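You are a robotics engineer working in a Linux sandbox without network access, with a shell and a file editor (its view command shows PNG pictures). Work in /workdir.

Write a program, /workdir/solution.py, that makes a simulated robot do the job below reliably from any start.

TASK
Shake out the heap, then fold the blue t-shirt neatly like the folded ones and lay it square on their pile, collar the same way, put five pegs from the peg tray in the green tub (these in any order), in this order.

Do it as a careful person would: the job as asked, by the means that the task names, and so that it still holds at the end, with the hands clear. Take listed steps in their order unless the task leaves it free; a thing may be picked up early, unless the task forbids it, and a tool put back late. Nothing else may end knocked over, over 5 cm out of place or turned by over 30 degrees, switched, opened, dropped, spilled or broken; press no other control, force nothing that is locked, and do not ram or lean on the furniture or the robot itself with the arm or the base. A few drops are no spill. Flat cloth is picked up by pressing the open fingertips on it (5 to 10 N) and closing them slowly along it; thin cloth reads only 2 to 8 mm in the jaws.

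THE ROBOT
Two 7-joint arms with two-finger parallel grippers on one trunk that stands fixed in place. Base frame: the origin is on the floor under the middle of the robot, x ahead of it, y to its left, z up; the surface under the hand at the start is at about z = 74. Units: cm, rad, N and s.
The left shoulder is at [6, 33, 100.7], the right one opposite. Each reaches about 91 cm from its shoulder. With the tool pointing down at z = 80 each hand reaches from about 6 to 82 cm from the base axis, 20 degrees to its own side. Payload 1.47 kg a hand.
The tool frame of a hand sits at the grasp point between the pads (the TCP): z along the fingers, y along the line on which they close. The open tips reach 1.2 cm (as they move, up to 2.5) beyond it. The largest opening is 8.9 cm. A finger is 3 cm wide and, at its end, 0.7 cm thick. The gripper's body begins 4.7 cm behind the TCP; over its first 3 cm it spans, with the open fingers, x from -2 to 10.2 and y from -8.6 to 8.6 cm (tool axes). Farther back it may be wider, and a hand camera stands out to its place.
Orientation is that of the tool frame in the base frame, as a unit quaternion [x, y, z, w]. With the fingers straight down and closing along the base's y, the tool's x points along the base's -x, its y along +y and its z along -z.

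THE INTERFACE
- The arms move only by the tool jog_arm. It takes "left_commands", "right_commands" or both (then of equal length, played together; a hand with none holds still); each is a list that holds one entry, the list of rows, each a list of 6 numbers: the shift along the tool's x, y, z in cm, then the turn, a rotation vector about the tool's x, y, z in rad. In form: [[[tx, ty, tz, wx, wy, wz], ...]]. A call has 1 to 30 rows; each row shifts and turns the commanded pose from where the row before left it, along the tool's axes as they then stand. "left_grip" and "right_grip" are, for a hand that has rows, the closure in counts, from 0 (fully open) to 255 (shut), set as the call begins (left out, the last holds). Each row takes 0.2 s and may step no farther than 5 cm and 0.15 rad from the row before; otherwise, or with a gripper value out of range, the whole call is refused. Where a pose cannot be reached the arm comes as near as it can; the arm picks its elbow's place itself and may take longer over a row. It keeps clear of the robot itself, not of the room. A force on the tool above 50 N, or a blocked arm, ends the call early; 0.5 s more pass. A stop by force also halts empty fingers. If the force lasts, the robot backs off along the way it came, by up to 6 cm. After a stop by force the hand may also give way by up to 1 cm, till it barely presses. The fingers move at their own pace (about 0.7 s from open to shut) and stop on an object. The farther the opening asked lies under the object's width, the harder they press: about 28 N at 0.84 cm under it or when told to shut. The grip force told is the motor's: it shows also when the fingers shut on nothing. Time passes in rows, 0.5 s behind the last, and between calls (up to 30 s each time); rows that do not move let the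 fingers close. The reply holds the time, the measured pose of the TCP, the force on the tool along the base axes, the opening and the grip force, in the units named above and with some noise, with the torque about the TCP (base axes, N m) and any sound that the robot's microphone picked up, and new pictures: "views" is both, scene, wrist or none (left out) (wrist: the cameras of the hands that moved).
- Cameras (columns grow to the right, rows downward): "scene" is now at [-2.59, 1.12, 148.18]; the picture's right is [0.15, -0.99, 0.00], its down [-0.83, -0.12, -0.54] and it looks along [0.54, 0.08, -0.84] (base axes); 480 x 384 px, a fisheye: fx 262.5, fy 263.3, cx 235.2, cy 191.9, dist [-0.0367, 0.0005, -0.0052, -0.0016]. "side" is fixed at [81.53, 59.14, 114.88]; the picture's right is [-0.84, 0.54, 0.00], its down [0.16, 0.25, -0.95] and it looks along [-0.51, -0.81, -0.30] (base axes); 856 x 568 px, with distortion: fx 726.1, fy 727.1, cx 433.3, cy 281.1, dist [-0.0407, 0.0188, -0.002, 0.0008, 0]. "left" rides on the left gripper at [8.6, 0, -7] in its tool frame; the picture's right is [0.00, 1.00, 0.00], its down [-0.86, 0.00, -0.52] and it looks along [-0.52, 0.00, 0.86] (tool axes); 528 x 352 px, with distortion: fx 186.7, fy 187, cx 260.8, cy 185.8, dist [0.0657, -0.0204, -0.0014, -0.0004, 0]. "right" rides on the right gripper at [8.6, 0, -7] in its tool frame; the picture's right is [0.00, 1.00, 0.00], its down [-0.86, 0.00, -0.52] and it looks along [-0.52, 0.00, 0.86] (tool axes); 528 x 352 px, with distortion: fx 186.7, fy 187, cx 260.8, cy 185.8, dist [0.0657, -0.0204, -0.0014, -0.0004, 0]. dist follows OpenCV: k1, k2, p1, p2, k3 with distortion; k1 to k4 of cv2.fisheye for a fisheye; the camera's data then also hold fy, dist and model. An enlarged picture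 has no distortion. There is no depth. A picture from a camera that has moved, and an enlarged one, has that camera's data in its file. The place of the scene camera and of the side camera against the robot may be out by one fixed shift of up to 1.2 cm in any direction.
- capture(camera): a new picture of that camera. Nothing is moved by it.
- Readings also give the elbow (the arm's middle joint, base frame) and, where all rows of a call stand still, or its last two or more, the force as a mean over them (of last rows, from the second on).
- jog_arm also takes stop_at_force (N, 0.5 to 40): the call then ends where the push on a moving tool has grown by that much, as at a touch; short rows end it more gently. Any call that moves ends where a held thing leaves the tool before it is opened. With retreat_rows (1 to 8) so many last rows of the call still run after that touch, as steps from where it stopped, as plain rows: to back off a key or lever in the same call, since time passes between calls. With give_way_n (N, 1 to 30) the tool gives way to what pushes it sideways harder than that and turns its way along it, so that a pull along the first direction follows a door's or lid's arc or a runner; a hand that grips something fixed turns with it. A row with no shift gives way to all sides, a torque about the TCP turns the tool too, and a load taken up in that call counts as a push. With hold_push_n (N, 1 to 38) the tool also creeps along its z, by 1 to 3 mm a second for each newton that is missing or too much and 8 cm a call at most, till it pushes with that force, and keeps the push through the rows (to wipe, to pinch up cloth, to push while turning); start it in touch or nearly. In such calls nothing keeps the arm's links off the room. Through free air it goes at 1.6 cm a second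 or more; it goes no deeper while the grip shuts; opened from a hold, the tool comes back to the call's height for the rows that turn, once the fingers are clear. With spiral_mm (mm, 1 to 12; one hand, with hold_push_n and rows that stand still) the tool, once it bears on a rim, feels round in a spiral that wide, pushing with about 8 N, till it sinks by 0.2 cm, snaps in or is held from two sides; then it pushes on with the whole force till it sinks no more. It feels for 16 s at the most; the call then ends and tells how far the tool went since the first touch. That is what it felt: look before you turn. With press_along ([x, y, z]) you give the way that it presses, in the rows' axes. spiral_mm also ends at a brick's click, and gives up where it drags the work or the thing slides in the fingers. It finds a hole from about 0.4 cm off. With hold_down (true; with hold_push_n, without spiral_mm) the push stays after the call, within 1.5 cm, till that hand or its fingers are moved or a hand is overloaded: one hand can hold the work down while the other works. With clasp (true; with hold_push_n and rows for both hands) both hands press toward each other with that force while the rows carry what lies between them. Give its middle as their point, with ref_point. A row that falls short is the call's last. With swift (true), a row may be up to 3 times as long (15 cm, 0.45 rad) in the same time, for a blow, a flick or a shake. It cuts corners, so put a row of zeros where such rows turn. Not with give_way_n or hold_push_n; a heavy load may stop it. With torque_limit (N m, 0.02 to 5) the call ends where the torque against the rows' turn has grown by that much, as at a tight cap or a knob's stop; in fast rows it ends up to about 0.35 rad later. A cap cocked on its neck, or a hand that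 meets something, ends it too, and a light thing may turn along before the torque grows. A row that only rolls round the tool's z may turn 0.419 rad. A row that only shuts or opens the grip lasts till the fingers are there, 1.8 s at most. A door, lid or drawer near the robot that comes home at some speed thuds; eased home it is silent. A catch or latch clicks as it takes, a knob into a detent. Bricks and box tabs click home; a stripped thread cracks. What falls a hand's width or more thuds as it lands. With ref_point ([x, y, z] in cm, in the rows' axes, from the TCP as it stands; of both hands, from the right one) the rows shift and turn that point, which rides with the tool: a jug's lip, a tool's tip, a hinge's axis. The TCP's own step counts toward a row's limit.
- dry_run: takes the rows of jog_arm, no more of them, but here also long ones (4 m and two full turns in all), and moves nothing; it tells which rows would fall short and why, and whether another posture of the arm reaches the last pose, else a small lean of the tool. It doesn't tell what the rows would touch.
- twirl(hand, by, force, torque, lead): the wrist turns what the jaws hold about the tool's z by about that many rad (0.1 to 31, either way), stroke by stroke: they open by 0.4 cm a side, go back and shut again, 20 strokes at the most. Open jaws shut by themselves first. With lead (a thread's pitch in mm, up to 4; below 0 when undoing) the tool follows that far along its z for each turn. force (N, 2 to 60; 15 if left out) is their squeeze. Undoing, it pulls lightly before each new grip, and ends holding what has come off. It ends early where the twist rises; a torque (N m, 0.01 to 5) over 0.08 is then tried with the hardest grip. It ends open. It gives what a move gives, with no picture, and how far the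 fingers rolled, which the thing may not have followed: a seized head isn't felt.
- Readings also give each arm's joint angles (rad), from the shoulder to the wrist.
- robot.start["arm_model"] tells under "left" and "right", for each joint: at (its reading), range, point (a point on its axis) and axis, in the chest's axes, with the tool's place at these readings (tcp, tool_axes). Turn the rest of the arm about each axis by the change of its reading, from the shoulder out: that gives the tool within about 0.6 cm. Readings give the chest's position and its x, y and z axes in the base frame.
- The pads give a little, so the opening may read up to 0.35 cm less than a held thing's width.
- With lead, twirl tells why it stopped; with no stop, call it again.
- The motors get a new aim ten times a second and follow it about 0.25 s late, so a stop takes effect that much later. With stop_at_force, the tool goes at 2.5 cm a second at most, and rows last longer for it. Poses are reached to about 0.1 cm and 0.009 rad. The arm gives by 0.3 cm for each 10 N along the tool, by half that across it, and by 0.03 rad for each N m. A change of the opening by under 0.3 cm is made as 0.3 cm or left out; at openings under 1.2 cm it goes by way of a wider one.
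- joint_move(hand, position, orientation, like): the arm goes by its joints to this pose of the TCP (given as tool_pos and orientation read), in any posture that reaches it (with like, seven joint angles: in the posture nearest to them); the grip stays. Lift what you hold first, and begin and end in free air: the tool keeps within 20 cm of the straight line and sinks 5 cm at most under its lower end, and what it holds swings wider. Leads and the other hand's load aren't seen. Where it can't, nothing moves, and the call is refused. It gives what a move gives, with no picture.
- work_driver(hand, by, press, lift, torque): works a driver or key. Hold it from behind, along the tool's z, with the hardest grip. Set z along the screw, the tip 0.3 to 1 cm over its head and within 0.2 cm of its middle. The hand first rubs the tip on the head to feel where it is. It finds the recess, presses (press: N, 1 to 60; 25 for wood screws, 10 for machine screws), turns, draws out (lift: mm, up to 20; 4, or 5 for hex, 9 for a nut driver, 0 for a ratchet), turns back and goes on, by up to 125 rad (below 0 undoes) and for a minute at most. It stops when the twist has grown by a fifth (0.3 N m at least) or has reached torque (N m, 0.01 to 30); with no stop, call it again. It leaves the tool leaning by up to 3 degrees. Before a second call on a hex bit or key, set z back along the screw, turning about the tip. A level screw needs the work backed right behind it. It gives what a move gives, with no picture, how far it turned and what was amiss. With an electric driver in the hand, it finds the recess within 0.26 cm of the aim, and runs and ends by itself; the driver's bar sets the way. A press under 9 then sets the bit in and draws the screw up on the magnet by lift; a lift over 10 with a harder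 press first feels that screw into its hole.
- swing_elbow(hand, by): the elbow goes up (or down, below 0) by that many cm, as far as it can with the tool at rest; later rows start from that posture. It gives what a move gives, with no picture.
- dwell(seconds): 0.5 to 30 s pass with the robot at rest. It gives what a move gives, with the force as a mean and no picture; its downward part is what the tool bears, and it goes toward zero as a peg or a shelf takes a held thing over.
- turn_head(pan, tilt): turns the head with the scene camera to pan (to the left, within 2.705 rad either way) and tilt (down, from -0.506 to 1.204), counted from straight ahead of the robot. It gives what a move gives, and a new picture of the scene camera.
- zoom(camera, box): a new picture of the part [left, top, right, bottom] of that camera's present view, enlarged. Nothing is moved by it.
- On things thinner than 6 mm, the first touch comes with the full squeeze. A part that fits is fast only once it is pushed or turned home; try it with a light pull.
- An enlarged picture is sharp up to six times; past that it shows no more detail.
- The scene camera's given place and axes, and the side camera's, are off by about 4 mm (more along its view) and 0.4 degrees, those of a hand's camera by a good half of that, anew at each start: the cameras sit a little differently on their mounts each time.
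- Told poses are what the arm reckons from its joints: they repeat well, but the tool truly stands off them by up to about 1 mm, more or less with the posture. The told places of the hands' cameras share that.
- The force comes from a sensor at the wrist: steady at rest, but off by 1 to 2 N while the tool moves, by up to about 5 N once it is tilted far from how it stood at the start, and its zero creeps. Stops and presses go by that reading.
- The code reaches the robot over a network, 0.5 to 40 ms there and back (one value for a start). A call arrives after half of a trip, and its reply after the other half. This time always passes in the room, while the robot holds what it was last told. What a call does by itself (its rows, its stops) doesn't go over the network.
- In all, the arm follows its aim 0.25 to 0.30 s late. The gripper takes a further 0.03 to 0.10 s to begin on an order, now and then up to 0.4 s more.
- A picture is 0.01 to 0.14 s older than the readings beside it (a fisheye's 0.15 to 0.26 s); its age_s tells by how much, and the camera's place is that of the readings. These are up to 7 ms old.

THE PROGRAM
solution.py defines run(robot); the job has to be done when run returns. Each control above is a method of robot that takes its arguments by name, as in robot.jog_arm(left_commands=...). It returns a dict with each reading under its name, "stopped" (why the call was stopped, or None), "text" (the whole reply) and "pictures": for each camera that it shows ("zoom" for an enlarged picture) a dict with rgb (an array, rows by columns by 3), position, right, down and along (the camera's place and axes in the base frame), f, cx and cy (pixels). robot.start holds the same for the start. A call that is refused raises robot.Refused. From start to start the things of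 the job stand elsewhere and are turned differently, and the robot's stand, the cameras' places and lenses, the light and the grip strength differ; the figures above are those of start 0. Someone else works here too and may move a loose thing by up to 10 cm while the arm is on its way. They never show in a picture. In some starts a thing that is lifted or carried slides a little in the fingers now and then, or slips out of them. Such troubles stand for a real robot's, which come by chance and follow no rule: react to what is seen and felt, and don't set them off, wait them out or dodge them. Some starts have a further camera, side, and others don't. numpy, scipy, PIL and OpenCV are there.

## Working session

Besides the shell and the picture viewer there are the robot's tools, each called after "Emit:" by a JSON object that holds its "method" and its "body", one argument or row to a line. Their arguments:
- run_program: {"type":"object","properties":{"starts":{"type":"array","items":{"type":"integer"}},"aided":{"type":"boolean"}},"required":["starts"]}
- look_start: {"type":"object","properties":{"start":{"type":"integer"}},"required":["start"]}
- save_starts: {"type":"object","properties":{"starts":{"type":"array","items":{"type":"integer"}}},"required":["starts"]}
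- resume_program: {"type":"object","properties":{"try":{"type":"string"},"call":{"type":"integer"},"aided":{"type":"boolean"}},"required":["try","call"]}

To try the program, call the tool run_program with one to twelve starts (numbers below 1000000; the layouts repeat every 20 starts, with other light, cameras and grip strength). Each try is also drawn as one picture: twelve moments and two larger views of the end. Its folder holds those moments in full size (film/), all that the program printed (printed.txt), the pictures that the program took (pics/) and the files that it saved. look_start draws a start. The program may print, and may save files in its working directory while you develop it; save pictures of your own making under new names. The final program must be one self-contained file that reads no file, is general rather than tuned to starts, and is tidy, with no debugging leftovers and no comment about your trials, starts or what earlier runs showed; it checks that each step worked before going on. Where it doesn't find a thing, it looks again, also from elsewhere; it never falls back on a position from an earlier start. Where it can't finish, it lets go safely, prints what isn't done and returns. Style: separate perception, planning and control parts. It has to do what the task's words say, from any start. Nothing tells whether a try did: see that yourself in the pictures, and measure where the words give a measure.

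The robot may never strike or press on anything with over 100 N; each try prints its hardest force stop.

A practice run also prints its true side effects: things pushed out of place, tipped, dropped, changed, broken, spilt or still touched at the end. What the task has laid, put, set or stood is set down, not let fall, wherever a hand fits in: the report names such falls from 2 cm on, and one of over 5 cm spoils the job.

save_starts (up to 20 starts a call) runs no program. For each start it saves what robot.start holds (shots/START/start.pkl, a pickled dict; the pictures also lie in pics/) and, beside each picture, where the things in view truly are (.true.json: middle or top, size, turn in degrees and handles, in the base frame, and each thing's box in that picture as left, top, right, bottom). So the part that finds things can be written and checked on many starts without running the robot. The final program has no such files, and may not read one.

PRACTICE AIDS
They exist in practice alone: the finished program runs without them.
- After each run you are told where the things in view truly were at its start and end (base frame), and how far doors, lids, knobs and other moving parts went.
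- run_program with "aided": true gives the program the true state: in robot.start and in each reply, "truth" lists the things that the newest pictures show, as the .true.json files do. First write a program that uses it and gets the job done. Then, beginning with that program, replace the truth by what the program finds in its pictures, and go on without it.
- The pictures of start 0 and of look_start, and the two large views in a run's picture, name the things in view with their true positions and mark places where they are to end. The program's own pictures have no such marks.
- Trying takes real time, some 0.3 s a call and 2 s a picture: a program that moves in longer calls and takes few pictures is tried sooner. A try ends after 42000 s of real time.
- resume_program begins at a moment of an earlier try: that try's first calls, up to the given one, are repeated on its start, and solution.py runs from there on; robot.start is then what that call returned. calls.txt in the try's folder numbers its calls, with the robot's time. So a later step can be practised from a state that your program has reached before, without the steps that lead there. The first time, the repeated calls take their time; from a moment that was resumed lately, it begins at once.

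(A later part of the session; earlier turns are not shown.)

```bash
cd /workdir && cat dev/src/d_plan.py dev/src/e_ctl.py
```

```text
# ---------------------------------------------------------------- planning

TIP = 2.5          # how far the nearly shut fingertips reach beyond the TCP
STRETCH = 63.0     # the longest distance from shoulder to wrist that is used
REACH = 85.0       # how far from its shoulder a hand can pinch on the table
SHELF = (57, 124)  # the hand's axis stays in front of this x or under this z
HANG = TABLE + LENGTH + 1.5
DOWN = np.diag([1.0, -1.0, -1.0])
SHOULDER = {hand: vec(6, 33 * side, 100.7) for hand, side in SIDE.items()}
QUARTER = np.pi / 2


def aim(xy, z, yaw=0.0, lean=0.0, tilt=0.0):
    """A goal for a hand: its fingertips' place, the bearing of its camera, its least lean and its sideways tilt."""
    return vec(xy[0], xy[1], z, yaw, lean, tilt)


PARK = {"left": aim((42, 48), 102), "right": aim((42, -32), 102)}


def lean_needed(hand, tip):
    """The least lean away from the shoulder with which the fingertips reach a point, clear of the shelves."""
    offset = tip - SHOULDER[hand]
    lean = np.linspace(0, 2.2, 221)
    out = norm(offset[:2]) - (24.7 + TIP) * np.sin(lean) - 7.6 * np.cos(lean)
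    up = offset[2] + (24.7 + TIP) * np.cos(lean) - 7.6 * np.sin(lean)
    back = np.linspace(0, 30, 31)[:, None]
    x = tip[0] - back * np.sin(lean) * unit(offset[:2])[0]
    z = tip[2] + back * np.cos(lean)
    spare = np.minimum(STRETCH - np.hypot(out, up), np.maximum(SHELF[0] - x, SHELF[1] - z).min(0))
    return lean[np.argmax(spare >= 0) if spare.max() >= 0 else np.argmax(spare)]


def tool_pose(hand, goal):
    """The TCP's position and axes for an aim."""
    tip, (yaw, lean, tilt) = goal[:3], goal[3:]
    outward = unit((tip - SHOULDER[hand])[:2])
    upright = turn([0, 0, yaw]) @ turn([tilt, 0, 0]) @ DOWN
    needed = lean_needed(hand, tip)
    if needed > 0:
        lean = max(lean, needed - min(np.arcsin(upright[:2, 2] @ outward), 0))
    axes = turn(lean * vec(outward[1], -outward[0], 0)) @ upright
    return tip - TIP * axes[:, 2], axes


def solve_arm(hand, model, chest, goal):
    """Joint angles for an aim, near the posture with the elbow up and the wrist unwound."""
    position, axes = tool_pose(hand, goal)
    towards = bearing(goal[:2] - SHOULDER[hand][:2])
    angles = vec(0, -0.2, 0, 1.8, 0, 1.5, SIDE[hand] * (goal[3] - towards))
    for _ in range(60):
        spin, shift, joints = np.eye(3), np.array(chest, float), []
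        for point, axis, change in zip(np.array(model["point"]), np.array(model["axis"]), angles - model["at"]):
            joints.append((spin @ point + shift, spin @ axis))
            own = turn(unit(axis) * change)
            shift, spin = shift + spin @ (point - own @ point), spin @ own
        tcp = spin @ model["tcp"] + shift
        error = np.r_[(position - tcp) / 30, rotvec(axes @ (spin @ np.transpose(model["tool_axes"])).T)]
        jacobian = np.array([np.r_[np.cross(axis, tcp - point) / 30, axis] for point, axis in joints]).T
        step = jacobian.T @ np.linalg.solve(jacobian @ jacobian.T + 0.003 * np.eye(6), error)
        angles = np.clip(angles + step * min(1, 0.3 / (np.abs(step).max() + 1e-9)), *np.transpose(model["range"]))
    return angles


def closure(opening):
    return int(np.interp(opening, [0, 4.0, 4.75, 5.4, 8.87], [245, 140, 120, 100, 0])) if opening else 255


def abreast(frame, u, half, z, angle=0.0):
    """Aims for both hands, to either side of a frame's axis and turned inward by an angle."""
    return {hand: aim(frame.at(u, side * half), z, frame.yaw - side * angle) for hand, side in SIDE.items()}


class Pinch:
    """Open fingertips set astride an edge of the cloth: level, with the outer one a little lower."""

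    def __init__(self, hand, point, outward, yaw=None, opening=4.7, lean=0.0, z=TABLE + 0.2):
        self.hand, self.point, self.outward, self.opening = hand, point, outward, opening
        self.radius = norm(point - SHOULDER[hand][:2])
        towards = bearing(point - SHOULDER[hand][:2])
        wanted = towards if yaw is None else yaw
        twist = wanted + wrap(bearing(outward) - QUARTER - wanted, np.pi) - towards
        self.lean = max(lean, lean_needed(hand, vec(*point, z)))
        free = max(np.arcsin(0.08 / max(self.lean, 0.08)), 0.15)
        half_turns = np.round(twist / np.pi) if self.lean < 0.3 else 0
        twist = np.clip(half_turns * np.pi + np.clip(wrap(twist, np.pi), -free, free), -2.85, 2.85)
        self.aim = aim(point, z, towards + twist, lean)
        for _ in range(3):
            closing = tool_pose(hand, self.aim)[1][:, 1]
            self.aim[5] += np.arcsin(closing[2]) + 0.07 * np.clip(2 * closing[:2] @ outward, -1, 1)

    def possible(self, room):
        fingers = Box(self.point, self.aim[3], (3, self.opening + 1.4))
        return self.radius <= REACH and room.clearance(resample(fingers.corners(), 1)).min() > 0.3


def pinch_near(hand, cloth, room, spot, outward, inset, within=5.0, **options):
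    """A pinch at a spot of the cloth's edge or else at the nearest one where the fingers have room, or None."""
    if spot is None:
        return None
    gaps = distances(cloth.points, spot)
    order = np.argsort(gaps)[:np.sum(gaps < within)]
    for point, normal in [(spot, outward)] + list(zip(cloth.points[order], cloth.outward[order])):
        pinch = Pinch(hand, point - inset * normal, normal, **options)
        if pinch.possible(room):
            return pinch
    return None


def pinch_tip(hands, cloth, room, away_from):
    """A pinch at the point of the cloth that lies farthest from a place, with the nearest hand that can."""
    for tip in cloth.points[np.argsort(-distances(cloth.points, away_from))[::4]]:
        outward = cloth.pointing(tip)
        for hand in sorted(hands, key=lambda hand: norm(tip - SHOULDER[hand][:2])):
            pinch = Pinch(hand, tip - 1.8 * outward, outward, opening=5.4)
            if pinch.possible(room):
                return pinch
    raise Trouble("no part of the shirt can be reached")


def pinch_hem(shirt, room):
    """Pinches at both corners of the hem, or None."""
    flipped = abs(shirt.yaw) > 1
    pinches = []
    for hand, side in SIDE.items():
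        own = -side if flipped else side
        outward = unit(shirt.u + own * shirt.v)
        corner = shirt.cloth.tip(outward, shirt.at(LENGTH, own * HALF_WIDTH))
        yaw = wrap(shirt.yaw + np.pi) - side * 1.5 * QUARTER if flipped else shirt.yaw - side * 0.5 * QUARTER
        pinches.append(pinch_near(hand, shirt.cloth, room, corner, outward, 1.3, 3.5, yaw=yaw))
    return pinches if all(pinches) else None


def pinch_free_sleeve(shirt, room, tips):
    """With a shoulder in sight, the hand that is nearer the hem takes that shoulder's sleeve. None without one."""
    keeper = min(tips, key=lambda hand: shirt.local(tips[hand])[0])
    side = -np.sign(shirt.local(tips[keeper])[1])
    if shirt.score < 35 or not shirt.shows_shoulder(side):
        return None
    outward = unit(side * shirt.v - 0.25 * shirt.u)
    tip = shirt.cloth.tip(outward, shirt.at(SLEEVE_TIP[0], side * SLEEVE_TIP[1]), 12)
    return pinch_near(OTHER[keeper], shirt.cloth, room, tip, outward, 1.8, 10, opening=5.4)


def pinch_shoulder(hand, side, frame, cloth, room, widest, **options):
    """A pinch as far out on the top edge of a sleeve as the fingers have room."""
    u, v = frame.local(cloth.points).T
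    fit = (u < 22) & (side * v > 15) & (side * v < widest) & (cloth.outward @ frame.u < 0.1)
    for i in np.argsort(np.where(fit, 0.25 * u - side * v, np.inf))[:fit.sum()]:
        pinch = Pinch(hand, cloth.points[i] - 0.7 * cloth.outward[i], cloth.outward[i], **options)
        if pinch.radius < REACH - 3 and pinch.possible(room):
            return pinch
    raise Trouble("a sleeve can't be reached")


def pinch_side(hand, side, frame, cloth, room, places, **options):
    """A pinch on a side edge, at the first of these u at which the fingers have room."""
    for u in places:
        v = side * (cloth.reach(frame, 1, side, u) - 0.9)
        if side * v > 8:
            pinch = Pinch(hand, frame.at(u, v), side * frame.v, **options)
            if pinch.possible(room):
                return pinch
    raise Trouble("an edge of the shirt can't be reached")


def plan_middle(room):
    """A frame at the table's edge, midway between the linen tray and the things to the right."""
    right = max(box.corners()[:, 1].max() for box in (room.peg_tray, room.tub))
    return Frame((room.edge, np.clip((room.tray.corners()[:, 1].min() + right) / 2, -5, 20)), 0)


def plan_lane(room):
    """Where to lay the shirt out: its collar near, its hem within reach, and least on the things around."""
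    body = resample(Box((43, 0), 0, (50, 2 * HALF_WIDTH)).corners(), 2)
    best = np.inf, None
    for y in np.arange(-8, 28, 0.5):
        for yaw in np.arange(-0.21, 0.1, 0.03):
            lane = Frame((room.edge + 1.5, y), yaw)
            ends = abreast(lane, LENGTH - 3.3, 22, TABLE)
            overhang = max(max(norm(ends[hand][:2] - SHOULDER[hand][:2]) for hand in SIDE) - REACH - 1, 0)
            lane = Frame(lane.at(-overhang, 0), yaw)
            cost = 0.6 * overhang ** 2 + 60 * yaw ** 2 + 0.1 * y
            for box, weight in ((room.tray, 0.3), (room.peg_tray, 0.4), (room.tub, 0.4)):
                cost += weight * max(1 - box.gap(lane.at(*PATTERN.T)).min(), 0) ** 2
                cost += 4 * max(4 - box.gap(lane.at(*body.T)).min(), 0) ** 2
            best = min(best, (cost, lane), key=lambda pair: pair[0])
    return best[1]


class Flap:
    """A part of the shirt that both hands turn over a crease. The crease's frame has u toward the flap."""

    def __init__(self, crease, pinches, span, short, slack=0.0):
        self.crease, self.span, self.slack = crease, span, slack
        self.pinches = {pinch.hand: pinch for pinch in pinches}
        self.places = {pinch.hand: crease.local(pinch.point) for pinch in pinches}
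        self.further = dict.fromkeys(SIDE, -short)

    def aims(self, swing, height):
        """The hands at a swing from 1 (where they pinched) to -1 (over), and at a share of the flap's width up."""
        aims = {}
        for hand, (u, v) in self.places.items():
            start = self.pinches[hand].aim
            gathered = 1.8 * abs(self.pinches[hand].outward @ self.crease.u)
            radius, inward = u - gathered, np.sign(self.places[OTHER[hand]][1] - v)
            point = self.crease.at(radius * swing + min(swing, 0) * self.further[hand], v + inward * self.slack)
            twist = wrap(start[3] - self.crease.yaw - QUARTER, np.pi)
            if abs(twist) > 1.1:
                twist = SIDE[hand] * (twist * SIDE[hand] % np.pi)
            yaw = start[3] - twist + (twist if swing > 0 else np.clip(twist, -0.95, 0.95)) * swing
            aims[hand] = aim(point, TABLE + 0.9 + height * radius + 1.3 * (swing < 0), yaw, start[4])
        return aims

    def overshoot(self, cloth):
        """How far the cloth still reaches beyond the crease on each hand's side."""
        along = np.arange(*self.span, 2.0)
        beyond = np.array([cloth.reach(self.crease, 0, 1, v) for v in along])
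        seen = beyond > -8
        log('   beyond', beyond)  #DEV
        if seen.sum() < 3:
            raise Trouble("the crease is not in sight")
        ends = {hand: np.clip(place[1], *self.span) for hand, place in self.places.items()}
        return {hand: np.average(beyond[seen], weights=np.exp(-(2.4 * (along[seen] - end) / np.ptp(along)) ** 2))
                for hand, end in ends.items()}


# ----------------------------------------------------------------- control

class Arms:
    """Moves the hands by aims for their fingertips, and takes pictures."""

    def __init__(self, robot):
        self.robot, self.state = robot, robot.start
        self.aims = {hand: aim(self.tip(hand), self.tip(hand)[2]) for hand in SIDE}
        self.holding = set()
        self.view, self.mount_error = None, np.zeros(6)
        self.calls = 0; self.reply = robot.start  #DEV

    def call(self, name, **arguments):
        reply = getattr(self.robot, name)(**arguments)
        self.calls += 1; self.reply = reply  #DEV
        if reply.get('stopped') and 'stop_at_force' not in arguments: log('   STOPPED', name, reply['stopped'])  #DEV
        if "left_tool_pos" in reply:
            self.state = reply
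        return reply

    def note(self, tag):  #DEV
        r = self.state  #DEV
        log(f"[{self.calls} {r['clock']}s {time.time() - _T0:.0f}] {tag} L", self.tip('left'), r['left_opening'], vec(*r['left_force']), 'R', self.tip('right'), r['right_opening'], vec(*r['right_force']), 'j1j3', vec(*r['left_joint angles'])[[0, 2]], vec(*r['right_joint angles'])[[0, 2]])  #DEV
        t = self.truth()  #DEV
        if t: log('      hem', t['own_corners'][:2], 'slv', t['own_corners'][2:], 'neck', t['neck'], 'open', t['lies_open'], 'top', t['top_z'])  #DEV
    def truth(self, name='blue t-shirt'):  #DEV
        return next((t for t in self.reply.get('truth', []) if t['name'] == name), None)  #DEV
    def pose(self, hand):
        return vec(*self.state[hand + "_tool_pos"]), Rotation.from_quat(self.state[hand + "_orientation"]).as_matrix()

    def tip(self, hand):
        position, axes = self.pose(hand)
        return position + TIP * axes[:, 2]

    def span(self):
        return norm(self.tip("left") - self.tip("right"))

    def opening(self, hand):
        return self.state[hand + "_opening"]

    def tension(self):
        """How hard the hands pull on each other, both together."""
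        across = unit(self.tip("left") - self.tip("right"))
        return float((vec(*self.state["right_force"]) - vec(*self.state["left_force"])) @ across)

    def links(self):
        """Both arms as thick rods: their ends and their radius."""
        rods = []
        for hand in SIDE:
            position, axes = self.pose(hand)
            elbow, flange = vec(*self.state[hand + "_elbow"]), position - 24.7 * axes[:, 2]
            wrist = flange - 7.6 * unit(np.cross(axes[:, 2], np.cross(flange - elbow, axes[:, 2])))
            rods += [(SHOULDER[hand], elbow, 8), (elbow, wrist, 8), (flange, position - 8 * axes[:, 2], 6),
                     (position - 8 * axes[:, 2], position + TIP * axes[:, 2], 3.5),
                     (position - 7 * axes[:, 2], position + axes @ vec(9, 0, -7), 3.5)]
        return rods

    def shifted(self, hand, xy=(0, 0), z=0.0):
        return self.aims[hand] + vec(*xy, z, 0, 0, 0)

    def lift(self, hands):
        """Raises these hands above all that stands on the table."""
        low = {hand: self.shifted(hand, z=TABLE + 14 - self.aims[hand][2]) for hand in hands
               if self.tip(hand)[2] < TABLE + 12}
        if low:
            self.move(low)

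    def take_posture(self, goals):
        """Brings empty hands to their aims by the joints, which also sets the elbows up again."""
        self.lift(goals)
        waiting = sorted(goals, key=lambda hand: SIDE[hand] * (self.aims[hand][1] - goals[hand][1]))
        for hand in waiting * 2:
            if hand in waiting and self._joint_move(hand, goals[hand]):
                waiting.remove(hand)
        if waiting:
            self.move({hand: goals[hand] for hand in waiting})

    def _joint_move(self, hand, goal):
        position, axes = tool_pose(hand, goal)
        like = solve_arm(hand, self.robot.start["arm_model"][hand], self.state["chest position"], goal)
        try:
            reply = self.call("joint_move", hand=hand, position=position.tolist(), like=like.tolist(),
                              orientation=Rotation.from_matrix(axes).as_quat().tolist())
        except self.robot.Refused as e:  #DEV
            log('   REFUSED', hand, goal, e); return False  #DEV
        except self.robot.Refused:
            return False
        if norm(self.tip(hand) - goal[:3]) > 2:
            self.aims[hand][:3] = self.tip(hand)
            raise Trouble("an arm was stopped on its way: " + str(reply["stopped"]))
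        if np.abs(like - reply[hand + '_joint angles']).max() > 1: log('   POSTURE', hand, goal, like, reply[hand + '_joint angles'])  #DEV
        self.aims[hand] = goal.copy()
        return True

    def park(self, hands=SIDE):
        """Puts empty hands aside, out of the head's view of the table."""
        self.take_posture({hand: PARK[hand] for hand in hands if norm(self.tip(hand) - PARK[hand][:3]) > 1})

    def _path(self, waypoints, hands, step, twist):
        """Row by row: the leg of the way, and for each moving hand its position, its axes and its aim."""
        now = {hand: np.r_[self.tip(hand), self.aims[hand][3:]] for hand in hands}
        slack = {hand: rotvec(self.pose(hand)[1] @ tool_pose(hand, now[hand])[1].T) for hand in hands}
        rows = [{hand: self.pose(hand) + (now[hand],) for hand in hands}]
        for leg, waypoint in enumerate(waypoints):
            goal = {hand: waypoint.get(hand, now[hand]) for hand in hands}
            count = max(1, int(np.ceil(max(norm((goal[hand] - now[hand])[:3]) for hand in hands) / step)),
                        int(max(abs(goal[hand][3] - now[hand][3]) for hand in hands) / 0.8))
            for share in np.arange(1, count + 1) / count:
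                start, end = rows[-1], {}
                for hand in hands:
                    target = now[hand] + (goal[hand] - now[hand]) * share
                    axes = turn(slack[hand] * (1 - share)) @ tool_pose(hand, target)[1]
                    end[hand] = target[:3] - TIP * axes[:, 2], rotvec(start[hand][1].T @ axes), target
                parts = max(max(norm(end[hand][1]), norm(end[hand][0] - start[hand][0]) / 35) for hand in hands)
                for part in np.linspace(0, 1, 1 + max(1, int(np.ceil(parts / twist))))[1:]:
                    rows.append({hand: (start[hand][0] + (end[hand][0] - start[hand][0]) * part,
                                        start[hand][1] @ turn(end[hand][1] * part), end[hand][2]) for hand in hands})
                    rows[-1]["leg"] = leg
            now, slack = goal, {hand: np.zeros(3) for hand in hands}
        return rows[1:]

    def move(self, *waypoints, step=4.5, jaws=None, **options):
        """Goes through the waypoints, each a dict of aims by hand. False where a touch that was asked for ends it."""
        hands = [hand for hand in SIDE if any(hand in waypoint for waypoint in waypoints)]
        for hand, opening in (jaws or {}).items():
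            options[hand + "_grip"] = closure(opening)
        for _ in range(4):
            row = self._play(self._path(waypoints, hands, step, 0.4 if options.get("swift") else 0.135), hands, options)
            if row is None:
                return True
            if self.state["stopped"]:
                if "stop_at_force" in options:
                    return False
                raise Trouble("a hand was stopped on its way: " + self.state["stopped"])
            waypoints = waypoints[row["leg"]:]
            self.call("jog_arm", **{hand + "_commands": [[[0, 0, -0.7, 0, 0, 0]] * 2] for hand in hands})
        raise Trouble("a place was out of reach")

    def _play(self, rows, hands, options):
        """Sends the rows. If they end early, gives the one at which that happened."""
        for first in range(0, len(rows), 30):
            batch, arguments = rows[first:first + 30], dict(options)
            for hand in hands:
                poses = [self.pose(hand)] + [row[hand][:2] for row in batch]
                steps = [np.r_[axes.T @ (there - here), rotvec(axes.T @ next_axes)]
                         for (here, axes), (there, next_axes) in zip(poses, poses[1:])]
                if first and len(steps) < 30 and not options.get("swift"):
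                    steps = [steps[0] / 2] * 2 + steps[1:]
                most = vec(14.9, 0.44) if options.get("swift") else vec(4.99, 0.149)
                steps = [step / max(1, norm(step[:3]) / most[0], norm(step[3:]) / most[1]) for step in steps]
                arguments[hand + "_commands"] = [[step.tolist() for step in steps]]
            stopped = self.call("jog_arm", **arguments)["stopped"]
            off = [max(norm(self.pose(hand)[0] - row[hand][0]) for hand in hands) for row in batch]
            ended = bool(stopped) or off[-1] > 1.5
            row = batch[np.argmin(off)] if ended else batch[-1]
            self.aims.update({hand: row[hand][2] for hand in hands})
            if ended:
                if not stopped: log('   SHORT', [(hand, batch[-1][hand][2], self.tip(hand), self.state[hand + '_joint angles']) for hand in hands], [l for l in self.state['text'].split('\n') if 'row' in l])  #DEV
                return row
        return None

    def nudge(self, shifts, rest=2, **options):
        """Shifts hands without turning them, by the rows given in base axes, and lets them come to rest."""
        for hand, rows in shifts.items():
            options[hand + "_commands"] = [[[*(self.pose(hand)[1].T @ row), 0, 0, 0] for row in rows] + [[0] * 6] * rest]
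        stopped = self.call("jog_arm", **options)["stopped"]
        for hand in shifts:
            self.aims[hand] = np.r_[self.tip(hand), self.aims[hand][3:]]
        if stopped:
            raise Trouble("a hand was stopped on its way: " + stopped)

    def still(self, hands, rows=1, jaws=None, **options):
        """Rows without motion, to work the jaws or to press."""
        for hand in hands:
            options[hand + "_commands"] = [[[0] * 6] * rows]
            if jaws is not None:
                options[hand + "_grip"] = closure(jaws)
        self.call("jog_arm", **options)

    def pinch(self, pinches, push=7):
        """Presses the fingertips on the cloth and shuts them along it; a hand that gets nothing tries further in."""
        log('   pinch', [(p.hand, p.aim[:2], np.degrees(p.aim[3]), p.lean, p.aim[5]) for p in pinches])  #DEV
        self.take_posture({pinch.hand: pinch.aim + vec(0, 0, 15, 0, 0, 0) for pinch in pinches})
        for attempt in range(3):
            near = {pinch.hand: pinch.aim + vec(*-0.8 * attempt * pinch.outward, 0.4 + 1.6 * np.sin(pinch.lean), 0, 0, 0)
                    for pinch in pinches}
            self.move({hand: goal + vec(0, 0, 4, 0, 0, 0) for hand, goal in near.items()}, near,
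                      jaws={pinch.hand: pinch.opening for pinch in pinches})
            down = unit(-sum(self.pose(hand)[1][2] for hand in near)).tolist()
            self.still(near, 4, hold_push_n=push, press_along=down)
            self.still(near, 6, jaws=0, hold_push_n=push, press_along=down)
            self.note('shut')  #DEV
            self.holding |= {hand for hand in near if self.opening(hand) > 0.1}
            pinches = [pinch for pinch in pinches if pinch.hand not in self.holding]
            if not pinches:
                return
            log('   MISS', [p.hand for p in pinches])  #DEV
            self.still([pinch.hand for pinch in pinches], jaws=2)
        raise Trouble("the fingers did not get hold of the cloth")

    def release(self, hands, away=None, opening=2.4):
        """Opens the jaws and slides them off the cloth."""
        hands = list(hands)
        self.still(hands, jaws=opening)
        self.holding -= set(hands)
        if away is not None:
            self.move({hand: self.shifted(hand, away[hand], 0.5) for hand in hands}, step=1.5)

    def tighten(self, enough, stride, shares=None, widest=80):
        """Moves the hands apart until the cloth between them pulls that much harder."""
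        shares = shares or dict.fromkeys(SIDE, 0.5)
        across = unit(self.tip("left") - self.tip("right"))
        self.still(SIDE, 3)
        slack, pull = self.tension(), 0.0
        while pull < enough and self.span() < widest:
            step = np.interp(pull, [0.2 * enough, 0.7 * enough], [stride, 1.2])
            self.nudge({hand: [side * across * step * shares[hand]] for hand, side in SIDE.items()})
            pull = self.tension() - slack
            log('   span', self.span(), 'pull', pull, 'slack', slack)  #DEV

    def shake(self, stroke, times):
        """Swings the holding hands to and fro, fast."""
        rows = [stroke, -stroke] * times
        self.nudge({hand: rows for hand in self.holding}, 3, swift=True)

    def look(self):
        self.view = Picture(self.call("turn_head", pan=0.15, tilt=0.8)["pictures"]["scene"])

    def capture(self, hand):
        return Picture(self.call("capture", camera=hand)["pictures"][hand])

    def zoom(self, points):
        """An enlarged picture from the head that holds these points of the table."""
        pixels, size = self.view.project(at_height(np.array(points, float), TABLE)), self.view.rgb.shape[1::-1]
        box = np.r_[np.clip(pixels.min(0), 0, size), np.clip(pixels.max(0), 0, size)]
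        reply = self.call("zoom", camera="scene", box=[int(side) for side in box])
        return Picture(reply["pictures"]["zoom"], self.mount_error)
```

```bash
cd /workdir && cat dev/src/f_job.py
```

```text
# --------------------------------------------------------------------- job

PEGS = 5
FRONT_CONTRAST = 0.02
ROOM_TO_SPARE = vec(1.6, 0.9)  # the loose shirt is folded this much longer and wider than the pressed ones


class Job:
    """The steps of the task."""

    def __init__(self, robot):
        self.arms = Arms(robot)
        self.room = self.middle = self.tray_home = None
        self.tray_moved = False

    # looking

    def search(self, hand, find, name):
        """Looks for a thing with the head, then with a hand's camera from several places."""
        side = SIDE[hand]
        thing = find(self.arms.zoom(Box((48, side * 42), 0, (52, 70)).corners()))
        for spot in ((48, side * 36), (66, side * 33), (48, 5), (68, side * 5)):
            if not thing:
                self.arms.take_posture({hand: aim(spot, 106)})
                thing = find(self.arms.capture(hand))
        if not thing:
            raise Trouble(name + " can't be found")
        return thing

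    def home_in(self, hand, find, name, guess, z, ahead=0.0, tolerance=2.5):
        """Brings a hand over a thing and finds it with that hand's camera, until it is where it was expected."""
        for _ in range(6):
            goal = {hand: aim(guess.at(ahead, 0), z, guess.yaw)}
            if hand in self.arms.holding or norm(self.arms.tip(hand)[:2] - guess.origin) < 12:
                self.arms.lift(goal)
                self.arms.move(goal)
            else:
                self.arms.take_posture(goal)
            picture = self.arms.capture(hand)
            thing = find(picture, window(guess.origin, norm(guess.size) / 2 + 11))
            if thing and norm(thing.origin - guess.origin) < tolerance and abs(wrap(thing.yaw - guess.yaw, np.pi)) < 0.3:
                return thing, picture
            guess = thing or self.search(hand, lambda picture: find(picture, WHOLE_TABLE), name)
        raise Trouble(name + " can't be made out")

    def see_pile(self, guess, top):
        pile, picture = self.home_in("left", lambda picture, box: find_pile(picture, top - 0.3, box), "the pile",
                                     guess, top + 27, ahead=6)
        return pile, find_linen_tray(picture, pile)

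    def see(self, z=TABLE + 0.6, wide=False):
        """The loose shirt as it lies now."""
        half = 62 if wide else 39
        picture = self.arms.zoom([self.middle.at(-6, half), self.middle.at(-6, -half), self.middle.at(72, 0)])
        return Cloth(picture, self.room, self.arms.links(), z)

    def survey(self):
        """Finds the things on the table with the hands' cameras and sets the head's camera right by them."""
        arms = self.arms
        arms.park()
        arms.look()
        pile = self.search("left", lambda picture: find_pile(picture, TABLE + 3), "the pile")
        arms.take_posture({"left": aim(pile.origin, TABLE + 22)})
        arms.move({"left": aim(pile.origin, TABLE + 13)}, jaws={"left": 0})
        arms.move({"left": aim(pile.origin, TABLE + 1)}, stop_at_force=3)
        top = arms.tip("left")[2]
        arms.move({"left": aim(pile.origin, TABLE + 16)})
        arms.still(["left"], jaws=8)
        pile, tray = self.see_pile(pile, top)
        seen = find_pile(arms.zoom(Box(pile.origin, 0, (52, 48)).corners()), top - 0.3, window(pile.origin, 28))
        shift = outline_shift(arms.view, seen.outline, pile.outline) if seen else np.zeros(2)
        anchors = [(vec(*pile.at(8, 4) + shift, top), vec(*pile.at(8, 4), top))] if seen else []

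        row = Box.around(np.vstack([peg.corners() for peg in self.search("right", find_pegs, "the pegs")]))
        arms.take_posture({"right": aim(row.origin + [1, 3], TABLE + 22)})
        picture = arms.capture("right")
        pegs = find_pegs(picture, window(row.origin, 24), 0.1) or self.search("right", find_pegs, "the pegs")
        peg_tray = find_peg_tray(picture, pegs)
        tub = self.search("right", find_tub, "the tub")
        tub = self.home_in("right", find_tub, "the tub", tub, TABLE + 20, tolerance=4)[0]
        arms.park(["right"])
        seen = find_pegs(arms.zoom(Box(peg_tray.origin, 0, (30, 34)).corners()), window(peg_tray.origin, 18), 0.1)
        if len(seen) == len(pegs):
            anchors.append([vec(*np.mean([peg.origin for peg in some], 0), PEG_LEVEL) for some in (seen, pegs)])
        if anchors:
            arms.mount_error = find_mount_error(arms.view, *np.array(anchors).transpose(1, 0, 2))
        arms.park()
        edge = find_table_edge(arms.zoom(Box((25, 8), 0, (30, 44)).corners()), 8)
        self.room, self.tray_home = Room(edge, pile, top, tray, peg_tray, tub), tray
        self.middle = plan_middle(self.room)
        log('survey edge', edge, 'top', top, 'pile', pile, 'tray', tray, 'pegs', peg_tray, 'tub', tub, 'middle', self.middle, 'lane', plan_lane(self.room))  #DEV
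        log('   anchors', [a - b for a, b in anchors], arms.mount_error[:3], np.degrees(arms.mount_error[3:]))  #DEV

    # shaking out

    def trail(self, hand):
        """Shakes the shirt from one hand and draws it out on the table; the other hand takes what hung lowest."""
        arms, side = self.arms, SIDE[hand]
        at = lambda u, v, z: {hand: aim(self.middle.at(u, side * v), z)}
        arms.move({hand: arms.shifted(hand, z=10)}, at(22, 4, TABLE + 50), at(19, 4, TABLE + 78))
        arms.shake(vec(0, 0, 11), 3)
        arms.note('hang')  #DEV
        arms.move(at(10, 2, TABLE + 78), at(10, 2, TABLE + 62), at(49, 9, TABLE + 15), at(52, 10, TABLE + 5), step=4)
        arms.note('trailed')  #DEV
        arms.pinch([pinch_tip([OTHER[hand]], self.see(), self.room, arms.tip(hand)[:2])])

    def shake_open(self, offset, half=None):
        """Holds the shirt up taut, shakes it and lays it down away from the robot. Gives what shows of it."""
        arms, frame = self.arms, Frame(self.middle.origin + offset, 0)
        known = half is not None
        half = half if known else max(arms.span() / 2 - 2, 12)
        arms.move({hand: arms.shifted(hand, z=6) for hand in SIDE}, abreast(frame, 22, half, TABLE + 40),
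                  abreast(frame, 19, half, HANG))
        if not known:
            arms.tighten(2.4, 4)
            half = arms.span() / 2 - 0.9
            arms.move(abreast(frame, 19, half, HANG))
        arms.shake(vec(9, 0, 6), 2)
        arms.note('two-hand hang')  #DEV
        arms.call('capture', camera='scene')  #DEV
        arms.move(abreast(frame, 8, half, HANG), abreast(frame, 8, half, HANG - 10), abreast(frame, 34, half, TABLE + 33),
                  abreast(frame, 51, min(half, 24), TABLE + 13), abreast(frame, 54, min(half, 21), TABLE + 5), step=4)
        arms.note('laid')  #DEV
        shirt = Shirt(self.see(), frame.origin[0] + 44)
        log('   fit', shirt, shirt.score, 'hem', shirt.shows_hem(), 'shoulders', shirt.shows_shoulder(1), shirt.shows_shoulder(-1))  #DEV
        return shirt, half

    def get_hem(self):
        """Regrasps the shirt until the hands hold the corners of its hem."""
        arms = self.arms
        cloth = self.see(wide=True)
        shirt = Shirt(cloth)
        pinches = shirt.shows_hem() and pinch_hem(shirt, self.room)
        if pinches:
            return arms.pinch(pinches)
        first = pinch_tip(SIDE, cloth, self.room, cloth.middle + [3, 0])
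        arms.pinch([first])
        self.trail(first.hand)
        arms.release([first.hand])
        arms.park([first.hand])
        offset, half = np.zeros(2), None
        for _ in range(7):
            if len(arms.holding) == 1:
                self.trail(*arms.holding)
            shirt, half = self.shake_open(offset, half)
            if shirt.shows_hem():
                pinches = pinch_hem(shirt, self.room)
                if pinches:
                    arms.release(SIDE)
                    return arms.pinch(pinches)
                if not offset.any():
                    offset = np.clip(self.middle.at(13, 0) - shirt.at(LENGTH, 0), [-4, -8], [4, 8])
                    continue
            offset, half = np.zeros(2), None
            tips = {hand: arms.tip(hand)[:2] for hand in SIDE}
            sleeve = pinch_free_sleeve(shirt, self.room, tips)
            pinch = sleeve or pinch_tip(SIDE, shirt.cloth, self.room, self.middle.at(120, 0))
            log('   next', 'sleeve' if sleeve else 'lowest', pinch.hand)  #DEV
            arms.release([pinch.hand] if sleeve else SIDE)
            arms.park(set(SIDE) - arms.holding - {pinch.hand})
            arms.pinch([pinch])
        raise Trouble("the shirt's hem did not come out")

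    def hang_by_hem(self, lane):
        """Lifts the shirt by its hem, pulls that straight and shakes it. Gives half the distance between the hands."""
        arms = self.arms
        now = wrap(bearing(arms.tip("left") - arms.tip("right")) - QUARTER)
        half, centre = min(arms.span() / 2 - 1, 20.5), (arms.tip("left") + arms.tip("right"))[:2] / 2
        arms.move({hand: arms.shifted(hand, z=7) for hand in SIDE},
                  abreast(Frame((centre + lane.at(22, 0)) / 2, (now + lane.yaw) / 2), 0, half, TABLE + 26, QUARTER),
                  abreast(lane, 22, half, TABLE + 45, QUARTER), abreast(lane, 20, half, HANG, QUARTER))
        arms.tighten(2.2, 1.6, widest=50)
        half = arms.span() / 2 - 0.4
        arms.move(abreast(lane, 20, half, HANG, QUARTER))
        arms.shake(vec(9, 0, 7), 2)
        arms.note('hem hang')  #DEV
        arms.call('capture', camera='scene')  #DEV
        return half

    def lay_out(self, lane, half):
        """Lays the shirt, held by its hem, flat along the lane. Tells whether its front is up."""
        arms = self.arms
        arms.move(abreast(lane, -1, half, HANG, QUARTER), abreast(lane, 0, half, HANG - 6, QUARTER),
                  abreast(lane, 55, half, TABLE + 10, 1.05), abreast(lane, 61, half, TABLE + 3.5, 0.75),
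                  abreast(lane, LENGTH - 3.3, half, TABLE + 2.6, 0.75), step=3.5)
        arms.note('hem lay')  #DEV
        cloth = self.see()
        shirt = Shirt(cloth, lane.at(56, 0)[0])
        log('   fit', shirt, shirt.score, 'neck', shirt.share((0, 4), (-12, 12)), 'shoulders', shirt.shows_shoulder(1), shirt.shows_shoulder(-1))  #DEV
        if shirt.score < 55 or abs(shirt.yaw - lane.yaw) > 0.3 or norm(shirt.origin - lane.origin) > 10:
            return None
        collar = Frame(find_collar(cloth, shirt), shirt.yaw)
        contrast = scoop_contrast(arms.zoom(Box(collar.at(6, 0), 0, (26, 30)).corners()), collar)
        t = arms.truth(); front = t and t['own_corners'][0][1] < t['own_corners'][1][1]; log('   FACING', round(contrast, 4), 'truth front', front)  #DEV
        if t: return front  #DEV
        return contrast > FRONT_CONTRAST

    def change_hands(self, half):
        """Turns the hanging shirt round: lays its hem down sideways and takes each corner with the other hand."""
        arms = self.arms
        right = max(box.corners()[:, 1].max() for box in (self.room.peg_tray, self.room.tub))
        end = Frame((self.room.edge + 5.5 + half, max(right + 8, -7)), -QUARTER)
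        arms.move(abreast(Frame(end.at(-20, -3), -0.3), 0, half, TABLE + 52, QUARTER),
                  abreast(Frame(end.at(-26, -1), -0.9), 0, half, TABLE + 37, QUARTER),
                  abreast(end, -28, half, TABLE + 25, QUARTER), abreast(end, -8, half, TABLE + 8, 1.0),
                  abreast(end, -3, half, TABLE + 3, 0.8), abreast(end, 0, half, TABLE + 2.4, 0.8), step=3.5)
        arms.note('sideways')  #DEV
        arms.release(SIDE, dict.fromkeys(SIDE, 2 * end.u))
        arms.park()
        shirt = Shirt(self.see())
        log('   fit', shirt, shirt.score, 'hem', shirt.shows_hem())  #DEV
        if not shirt.shows_hem() or abs(shirt.yaw - end.yaw) > 0.5:
            Frame.__init__(shirt, end.at(2 - LENGTH, 0), end.yaw)
        pinches = pinch_hem(shirt, self.room)
        if not pinches:
            raise Trouble("the hem's corners can't be reached")
        arms.pinch(pinches)

    def stretch(self, shirt):
        """Pulls the shoulders and sleeves out flat."""
        arms, cloth = self.arms, shirt.cloth
        arms.pinch([pinch_shoulder(hand, side, shirt, cloth, self.room, 40, yaw=shirt.yaw, opening=3.8)
                    for hand, side in SIDE.items()])
        missing = {hand: 1 + max(0, 32 - np.max(side * shirt.local(cloth.points)[:, 1])) for hand, side in SIDE.items()}
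        arms.move({hand: arms.shifted(hand, -side * 0.7 * shirt.v, 5) for hand, side in SIDE.items()}, step=2)
        arms.tighten(1.7, 1.8, {hand: missing[hand] / sum(missing.values()) for hand in SIDE}, widest=70)
        arms.note('taut')  #DEV
        arms.move({hand: arms.shifted(hand, -side * 0.4 * shirt.v, -2.2 * (self.room.pile.gap(arms.tip(hand)[:2]) > 4))
                   for hand, side in SIDE.items()})
        arms.release(SIDE, {hand: side * 0.8 * shirt.v for hand, side in SIDE.items()})
        arms.park()

    def spread(self):
        """Shakes the heap out and leaves the shirt flat on its front, with its collar toward the robot."""
        arms, lane = self.arms, plan_lane(self.room)
        self.get_hem()
        failures = 0
        for _ in range(5):
            half = self.hang_by_hem(lane)
            front_up = self.lay_out(lane, half)
            if front_up is None:
                failures += 1
                if failures > 1:
                    break
            elif front_up:
                arms.move({hand: arms.shifted(hand, z=5) for hand in SIDE}, abreast(lane, 44, half, TABLE + 30, QUARTER),
                          abreast(lane, 24, half, HANG - 6, QUARTER))
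                self.change_hands(half)
            else:
                arms.release(SIDE, {hand: side * lane.v for hand, side in SIDE.items()})
                arms.park()
                self.stretch(Shirt(self.see()))
                shirt = Shirt(self.see())
                arms.note('stretched'); log('   fit', shirt, shirt.score, 'sleeves', [np.max(s * shirt.local(shirt.cloth.points)[:, 1]) for s in (1, -1)])  #DEV
                if shirt.score > 110 and abs(shirt.yaw) < 0.5:
                    return shirt
                break
        raise Trouble("the shirt did not come to lie flat")

    # folding

    def turn_over(self, flap):
        """Carries a raised flap over, draws it on until the crease is in its place, and lets it go."""
        arms = self.arms
        arms.move(flap.aims(0, 0.85), flap.aims(-0.55, 0.5), flap.aims(-1, 0.12), step=2.4)
        for _ in range(4):
            beyond = flap.overshoot(self.see(TABLE + 1))
            log('   overshoot', beyond, 'further', flap.further, 'tension', arms.tension())  #DEV
            if max(beyond.values()) < 0.45 and min(beyond.values()) > -1:
                break
            again = min(beyond.values()) < -1
            for hand, error in beyond.items():
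                flap.further[hand] += np.clip(1.7 * error, -8, 8) - 2 * again if again else np.clip(1.7 * error, -0.5, 8)
            arms.move(*[flap.aims(-0.3, 0.6), flap.aims(0.15, 0.85), flap.aims(-0.55, 0.5)] * again,
                      flap.aims(-1, 0.12), step=2)
        arms.move(flap.aims(-1, 0), step=1.5)
        arms.release(SIDE, dict.fromkeys(SIDE, -2.2 * flap.crease.u), 2.2)
        arms.park()

    def fold_across(self, shirt, length):
        """Folds the hem up to the shoulders. Gives the shirt's frame."""
        arms, cloth = self.arms, shirt.cloth
        pinches = [pinch_side(hand, side, shirt, cloth, self.room, np.arange(LENGTH - 2.5, LENGTH - 14, -0.5),
                              yaw=shirt.yaw, opening=4.4) for hand, side in SIDE.items()]
        arms.pinch(pinches)
        flap = Flap(Frame(shirt.at(length, 0), shirt.yaw), pinches, (-19, 19), 9, slack=1.8)
        frame, rise = shirt, 0.0
        overhang = self.room.edge + 1 - shirt.origin[0]
        arms.move(flap.aims(0.97, 0.1), step=2)
        while overhang > 0.5 and rise < 0.85:
            rise = min(max(rise + 0.15, (10 * overhang + 8) ** (2 / 3) / 27), 0.85)
            arms.move(flap.aims(0.97, rise), step=2.5)
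            frame = Frame(find_collar(self.see(), shirt), shirt.yaw)
            overhang = self.room.edge + 1 - frame.origin[0]
            arms.note('drawn in'); log('   rise', rise, 'collar', frame)  #DEV
        flap.crease = Frame(frame.at(length, 0), frame.yaw)
        arms.move(flap.aims(0.55, max(0.55, rise)), step=2.5)
        for _ in range(3):
            arms.still(SIDE, 2)
            log('   slack', flap.slack, 'tension', arms.tension())  #DEV
            if 1.0 < arms.tension() < 3.5:
                break
            flap.slack += 0.5 * np.sign(arms.tension() - 2)
            arms.move(flap.aims(0.55, max(0.55, rise)))
        self.turn_over(flap)
        arms.note('crossed')  #DEV
        return frame

    def see_folded(self, frame):
        """The partly folded shirt and its frame, from the collar to the middle of the crease."""
        cloth = self.see(TABLE + 1)
        frame = Frame(find_collar(cloth, frame), frame.yaw)
        length = np.nanmedian([cloth.reach(frame, 0, 1, v) for v in (-9, -5, 0, 5, 9)])
        log('   folded', frame, 'length', length, [cloth.reach(frame, 0, 1, v) for v in (20, 12, 0, -12, -20)], 'left', [cloth.reach(frame, 1, 1, u) for u in range(4, 36, 5)], 'right', [cloth.reach(frame, 1, -1, u) for u in range(4, 36, 5)])  #DEV
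        if not 28 < length < 44:
            raise Trouble("the shirt is not folded to its length")
        return cloth, frame, length

    def fold_side(self, frame, hand, half_width):
        """Folds one side in, with its sleeve."""
        arms, side = self.arms, SIDE[hand]
        cloth, frame, length = self.see_folded(frame)
        end = np.nanmin([cloth.reach(frame, 0, 1, side * 19), length + 3])
        pinches = [pinch_shoulder(OTHER[hand], side, frame, cloth, self.room, 28, opening=4.4, lean=0.65),
                   pinch_side(hand, side, frame, cloth, self.room, np.arange(end - 2.4, end - 9, -0.5),
                              yaw=frame.yaw, opening=4.4, z=TABLE + 0.3)]
        arms.pinch(pinches)
        crease = Frame(frame.at(0, side * half_width), frame.yaw + side * QUARTER)
        flap = Flap(crease, pinches, sorted((-side * 7, -side * (length - 2))), 2)
        arms.move(flap.aims(0.8, 0.4), step=2.2)
        self.turn_over(flap)
        arms.note('side ' + hand)  #DEV
        return frame

    def fold(self, shirt):
        length, width = self.room.pile.size + ROOM_TO_SPARE
        frame = self.fold_across(shirt, length)
        for hand in ("right", "left"):
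            frame = self.fold_side(frame, hand, width / 2)
        return frame

    # stacking

    def see_packet(self, frame):
        """The folded shirt, with its frame along the middle between its sides."""
        cloth, frame, length = self.see_folded(frame)
        along = np.arange(9, length - 3, 2.0)
        left, right = (np.array([cloth.reach(frame, 1, side, u) for u in along]) for side in (1, -1))
        seen = (left > 8) & (right > 8)
        if seen.sum() < 4 or np.median((left + right)[seen]) > self.room.pile.size[1] + 6:
            raise Trouble("the shirt is not folded to its width")
        slope, offset = np.polyfit(along[seen], (left - right)[seen] / 2, 1)
        return cloth, Frame(frame.at(0, offset), frame.yaw + slope), length

    def slide_tray(self, to):
        """Slides the linen tray, with its pile, by the middle of its right rim."""
        arms, room = self.arms, self.room
        tray = room.tray
        rim = lambda centre, z: {"left": aim(centre - tray.v * (tray.size[1] / 2 - 0.05 + 0.25 * (z - TABLE - 0.55)),
                                             z, tray.yaw, 0, 0.25)}
        arms.take_posture(rim(tray.origin, TABLE + 15))
        arms.move(rim(tray.origin, TABLE + 3.5), jaws={"left": 2.3})
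        arms.move(rim(tray.origin, TABLE + 0.55), step=2, stop_at_force=5)
        arms.still(["left"], jaws=0)
        arms.note('rim')  #DEV
        held = 0.25 < arms.opening("left") < 1.1 and arms.tip("left")[2] < TABLE + 1
        if held:
            arms.move(rim(to, TABLE + 0.55), step=1.5)
            shift = to - tray.origin
            room.tray, room.pile = Box(to, tray.yaw, tray.size), Box(room.pile.origin + shift, room.pile.yaw, room.pile.size)
        arms.still(["left"], jaws=2.3)
        arms.move(rim(room.tray.origin, TABLE + 14))
        return held

    def draw_aside(self, frame, shift):
        """Slides the folded shirt to the right by its edge."""
        arms = self.arms
        cloth, frame, length = self.see_packet(frame)
        arms.pinch([pinch_side("left", -1, frame, cloth, self.room, np.arange(8, 15), opening=5.4, lean=0.65),
                    pinch_side("right", -1, frame, cloth, self.room, np.arange(length - 4, length - 10, -1),
                               yaw=frame.yaw, opening=5.4)])
        arms.move({hand: arms.shifted(hand, (0, -1), 0.8) for hand in SIDE},
                  {hand: arms.shifted(hand, (0, -shift), 0.8) for hand in SIDE}, step=1.5)
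        arms.release(SIDE, dict.fromkeys(SIDE, vec(0, -1)), 3)
        arms.park()
        arms.note('drawn aside')  #DEV
        return Frame(frame.origin + [0, -shift], frame.yaw)

    def bring_pile(self, frame):
        """Brings the pile to where both hands reach it, beside the folded shirt."""
        room = self.room
        to = vec(min(room.edge + 18, room.tray.origin[0]), min(42.5, room.tray.origin[1]))
        cloth, frame, _ = self.see_packet(frame)
        crowding = 4 - Box(to, room.tray.yaw, room.tray.size).gap(cloth.points).min()
        if crowding > 1:
            frame = self.draw_aside(frame, crowding + 0.5)
        for _ in range(3):
            room.pile, room.tray = self.see_pile(room.pile, room.top)
            log('   pile', room.pile, 'tray', room.tray)  #DEV
            if norm(room.tray.origin - to) < 1.5:
                return frame
            if norm(room.tray.origin - self.tray_home.origin) < 12 and not self.tray_moved:
                self.tray_home = room.tray
            self.tray_moved |= self.slide_tray(to)
        raise Trouble("the linen tray did not come along")

    def stack(self, frame):
        """Lifts the folded shirt by its crease and lays it on the pile, collar first, which turns its front up."""
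        arms, room = self.arms, self.room
        frame = self.bring_pile(frame)
        arms.park()
        cloth, frame, length = self.see_packet(frame)
        grips = {hand: side * (cloth.reach(frame, 1, side, length - 4) - 2.3) for hand, side in SIDE.items()}
        ends = {hand: cloth.reach(frame, 0, 1, v, 1.5) for hand, v in grips.items()}
        if np.isnan([*grips.values(), *ends.values()]).any():
            raise Trouble("the folded shirt is not in sight")
        arms.pinch([Pinch(hand, frame.at(ends[hand] - 1.4, grips[hand]), frame.u, frame.yaw + side * QUARTER, 6.5,
                          z=TABLE + 0.8) for hand, side in SIDE.items()])
        if min(arms.opening(hand) for hand in SIDE) < 0.45: log('   THIN GRIP')  #DEV

        def hold(base, u, z, tilt=0.0, skew=0.0):
            return {hand: aim(base.at(u + skew * (ends[hand] - length), grips[hand] - side * 0.2), z,
                              base.yaw + side * QUARTER, 0, -side * tilt) for hand, side in SIDE.items()}

        arms.move(hold(frame, length - 2.5, TABLE + 7, skew=1), hold(frame, length - 14, room.top + length + 4), step=2.5)
        arms.note('packet hang')  #DEV
        pile, top = room.pile, room.top
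        far, near = pile.size[0] / 2 + 0.5, -length / 2 + 1.2
        arms.move(hold(pile, far, top + length + 3), step=3)
        arms.still(SIDE, 3)
        arms.note('above'); arms.call('capture', camera='scene')  #DEV
        arms.move(hold(pile, far - 0.5, top + length - 2.5), hold(pile, far - 7.5, top + length - 6.5), step=2)
        arms.note('touch'); arms.call('capture', camera='scene')  #DEV
        arms.move(hold(pile, near + 4.5, top + 8, 0.2), hold(pile, near, top + 2, 0.4, 1), step=2)
        arms.note('laid'); arms.call('capture', camera='scene')  #DEV
        arms.release(SIDE, opening=3.2)
        arms.move({hand: arms.shifted(hand, -3 * pile.u, 4) for hand in SIDE}, step=2)
        arms.park(["right"])

    def check_stack(self):
        """How far the edges of the shirt on the pile are from the pile's, at most."""
        arms, pile = self.arms, self.room.pile
        arms.take_posture({"left": aim(pile.at(7, 0), self.room.top + 32, pile.yaw)})
        arms.still(["left"], jaws=8)
        stack = find_pile(arms.capture("left"), self.room.top + 1.5, window(pile.origin, 32))
        arms.zoom(Box(pile.origin, 0, (50, 46)).corners()); arms.note('stacked'); log(arms.truth(), [t for t in arms.reply.get('truth', []) if 'folded' in t['name']][:1])  #DEV
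        try: arms.call('capture', camera='side')  #DEV
        except arms.robot.Refused: pass  #DEV
        if not stack:
            return np.inf
        local = pile.local(stack.outline)
        off = np.r_[local.max(0) - pile.size / 2, -local.min(0) - pile.size / 2]
        log('   STACK far,left,near,right', off, stack)  #DEV
        return np.abs(off).max()

    def return_tray(self):
        for _ in range(3):
            if not self.tray_moved:
                return
            self.tray_moved = not self.slide_tray(self.tray_home.origin)
        self.arms.park()

    # pegs

    def loose_peg(self, picture, box):
        """Of the pegs that are not in the tub, the one nearest to the middle of a window."""
        pegs = [peg for peg in find_pegs(picture, box, 0.1 if box[1] - box[0] < 50 else 0.2)
                if self.room.tub.gap(peg.origin) > 0]
        return min(pegs, key=lambda peg: norm(peg.origin - [np.mean(box[:2]), np.mean(box[2:])]), default=None)

    def move_peg(self, guess, slot):
        """Puts the loose peg that is nearest to a guess in the tub. Tells whether it got there."""
        arms, room = self.arms, self.room
        peg = self.home_in("right", self.loose_peg, "a peg", guess, TABLE + 12, tolerance=1.2)[0]
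        arms.move({"right": aim(peg.origin, TABLE + 3.5, peg.yaw)}, jaws={"right": 3.2})
        arms.move({"right": aim(peg.origin, TABLE + 0.8, peg.yaw)}, step=1.5, stop_at_force=6)
        if arms.tip("right")[2] < TABLE + 1.6:
            arms.still(["right"], jaws=0.8)
        arms.note('peg')  #DEV
        if not 1.1 < arms.opening("right") < 2.3:
            arms.still(["right"], jaws=3.2)
            return False
        arms.holding.add("right")
        room.tub = self.home_in("right", find_tub, "the tub", room.tub, TABLE + 13)[0]
        place = lambda z: {"right": aim(room.tub.at(0, slot), z, room.tub.yaw)}
        arms.move(place(TABLE + 5))
        arms.move(place(TABLE + 0.8), step=1.5, stop_at_force=3)
        arrived = arms.opening("right") > 1.1
        arms.note('in tub')  #DEV
        arms.release(["right"], opening=2.6)
        arms.lift(["right"])
        return arrived

    def put_pegs(self):
        """Gives the number of pegs that are in the tub."""
        done = 0
        for _ in range(3 * PEGS):
            if done == PEGS:
                break
            tray = self.room.peg_tray
            guess = Box(tray.at(0, 8 - 4 * done), tray.yaw, (7, 2))
            try:
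                done += self.move_peg(guess, (-2.6, 2.6, 0, -1.3, 1.3)[done])
            except Trouble:
                log('TROUBLE peg', sys.exc_info()[1])  #DEV
                self.let_go()
        self.arms.park()
        return done

    # the whole

    def let_go(self):
        """Sets down what the hands still hold, in the middle of the table, and puts them aside."""
        arms = self.arms
        for _ in range(3):
            try:
                arms.holding = {hand for hand in arms.holding if 0.1 < arms.opening(hand) < 2.3}
                empty = set(SIDE) - arms.holding
                if empty:
                    arms.release(empty, opening=3)
                    arms.park(empty)
                if any(arms.tip(hand)[2] > TABLE + 4 for hand in arms.holding):
                    half = min(arms.span() / 2, 14) if len(arms.holding) == 2 else 0
                    z = max(arms.tip(hand)[2] for hand in arms.holding)
                    for u, height in ((22, max(z, TABLE + 20)), (40, TABLE + 16), (44, TABLE + 3)):
                        aims = abreast(self.middle, u, half, height)
                        arms.move({hand: np.r_[aims[hand][:3], arms.aims[hand][3], 0, 0] for hand in arms.holding})
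                if arms.holding:
                    arms.release(arms.holding, opening=3)
                return arms.park()
            except Trouble:
                log('TROUBLE let_go', sys.exc_info()[1])  #DEV
                continue

    def shirt(self):
        """Shakes out, folds and stacks the shirt. Gives what is amiss, if anything."""
        amiss = None
        for _ in range(3):
            if time.time() - _T0 > 4500: break  #DEV
            try:
                self.return_tray()
                self.arms.park()
                self.stack(self.fold(self.spread()))
                self.check_stack()
                return None
            except Trouble as trouble:
                amiss = str(trouble)
                log('TROUBLE', amiss); self.arms.note('trouble'); self.arms.call('capture', camera='scene')  #DEV
                self.let_go()
        return amiss


def run(robot):
    job = Job(robot)
    try:
        job.survey()
        amiss = job.shirt()
        job.return_tray()
        if amiss:
            print("Not done: the shirt is not on the pile and the pegs are not in the tub, as", amiss)
        elif job.put_pegs() < PEGS:
            print("Not done: not all pegs are in the tub")
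    except Trouble as trouble:
        job.let_go()
        print("Not done:", trouble)
    except Exception:  #DEV
        import traceback; log(traceback.format_exc()); print(traceback.format_exc())  #DEV
    job.arms.note('end')  #DEV
```

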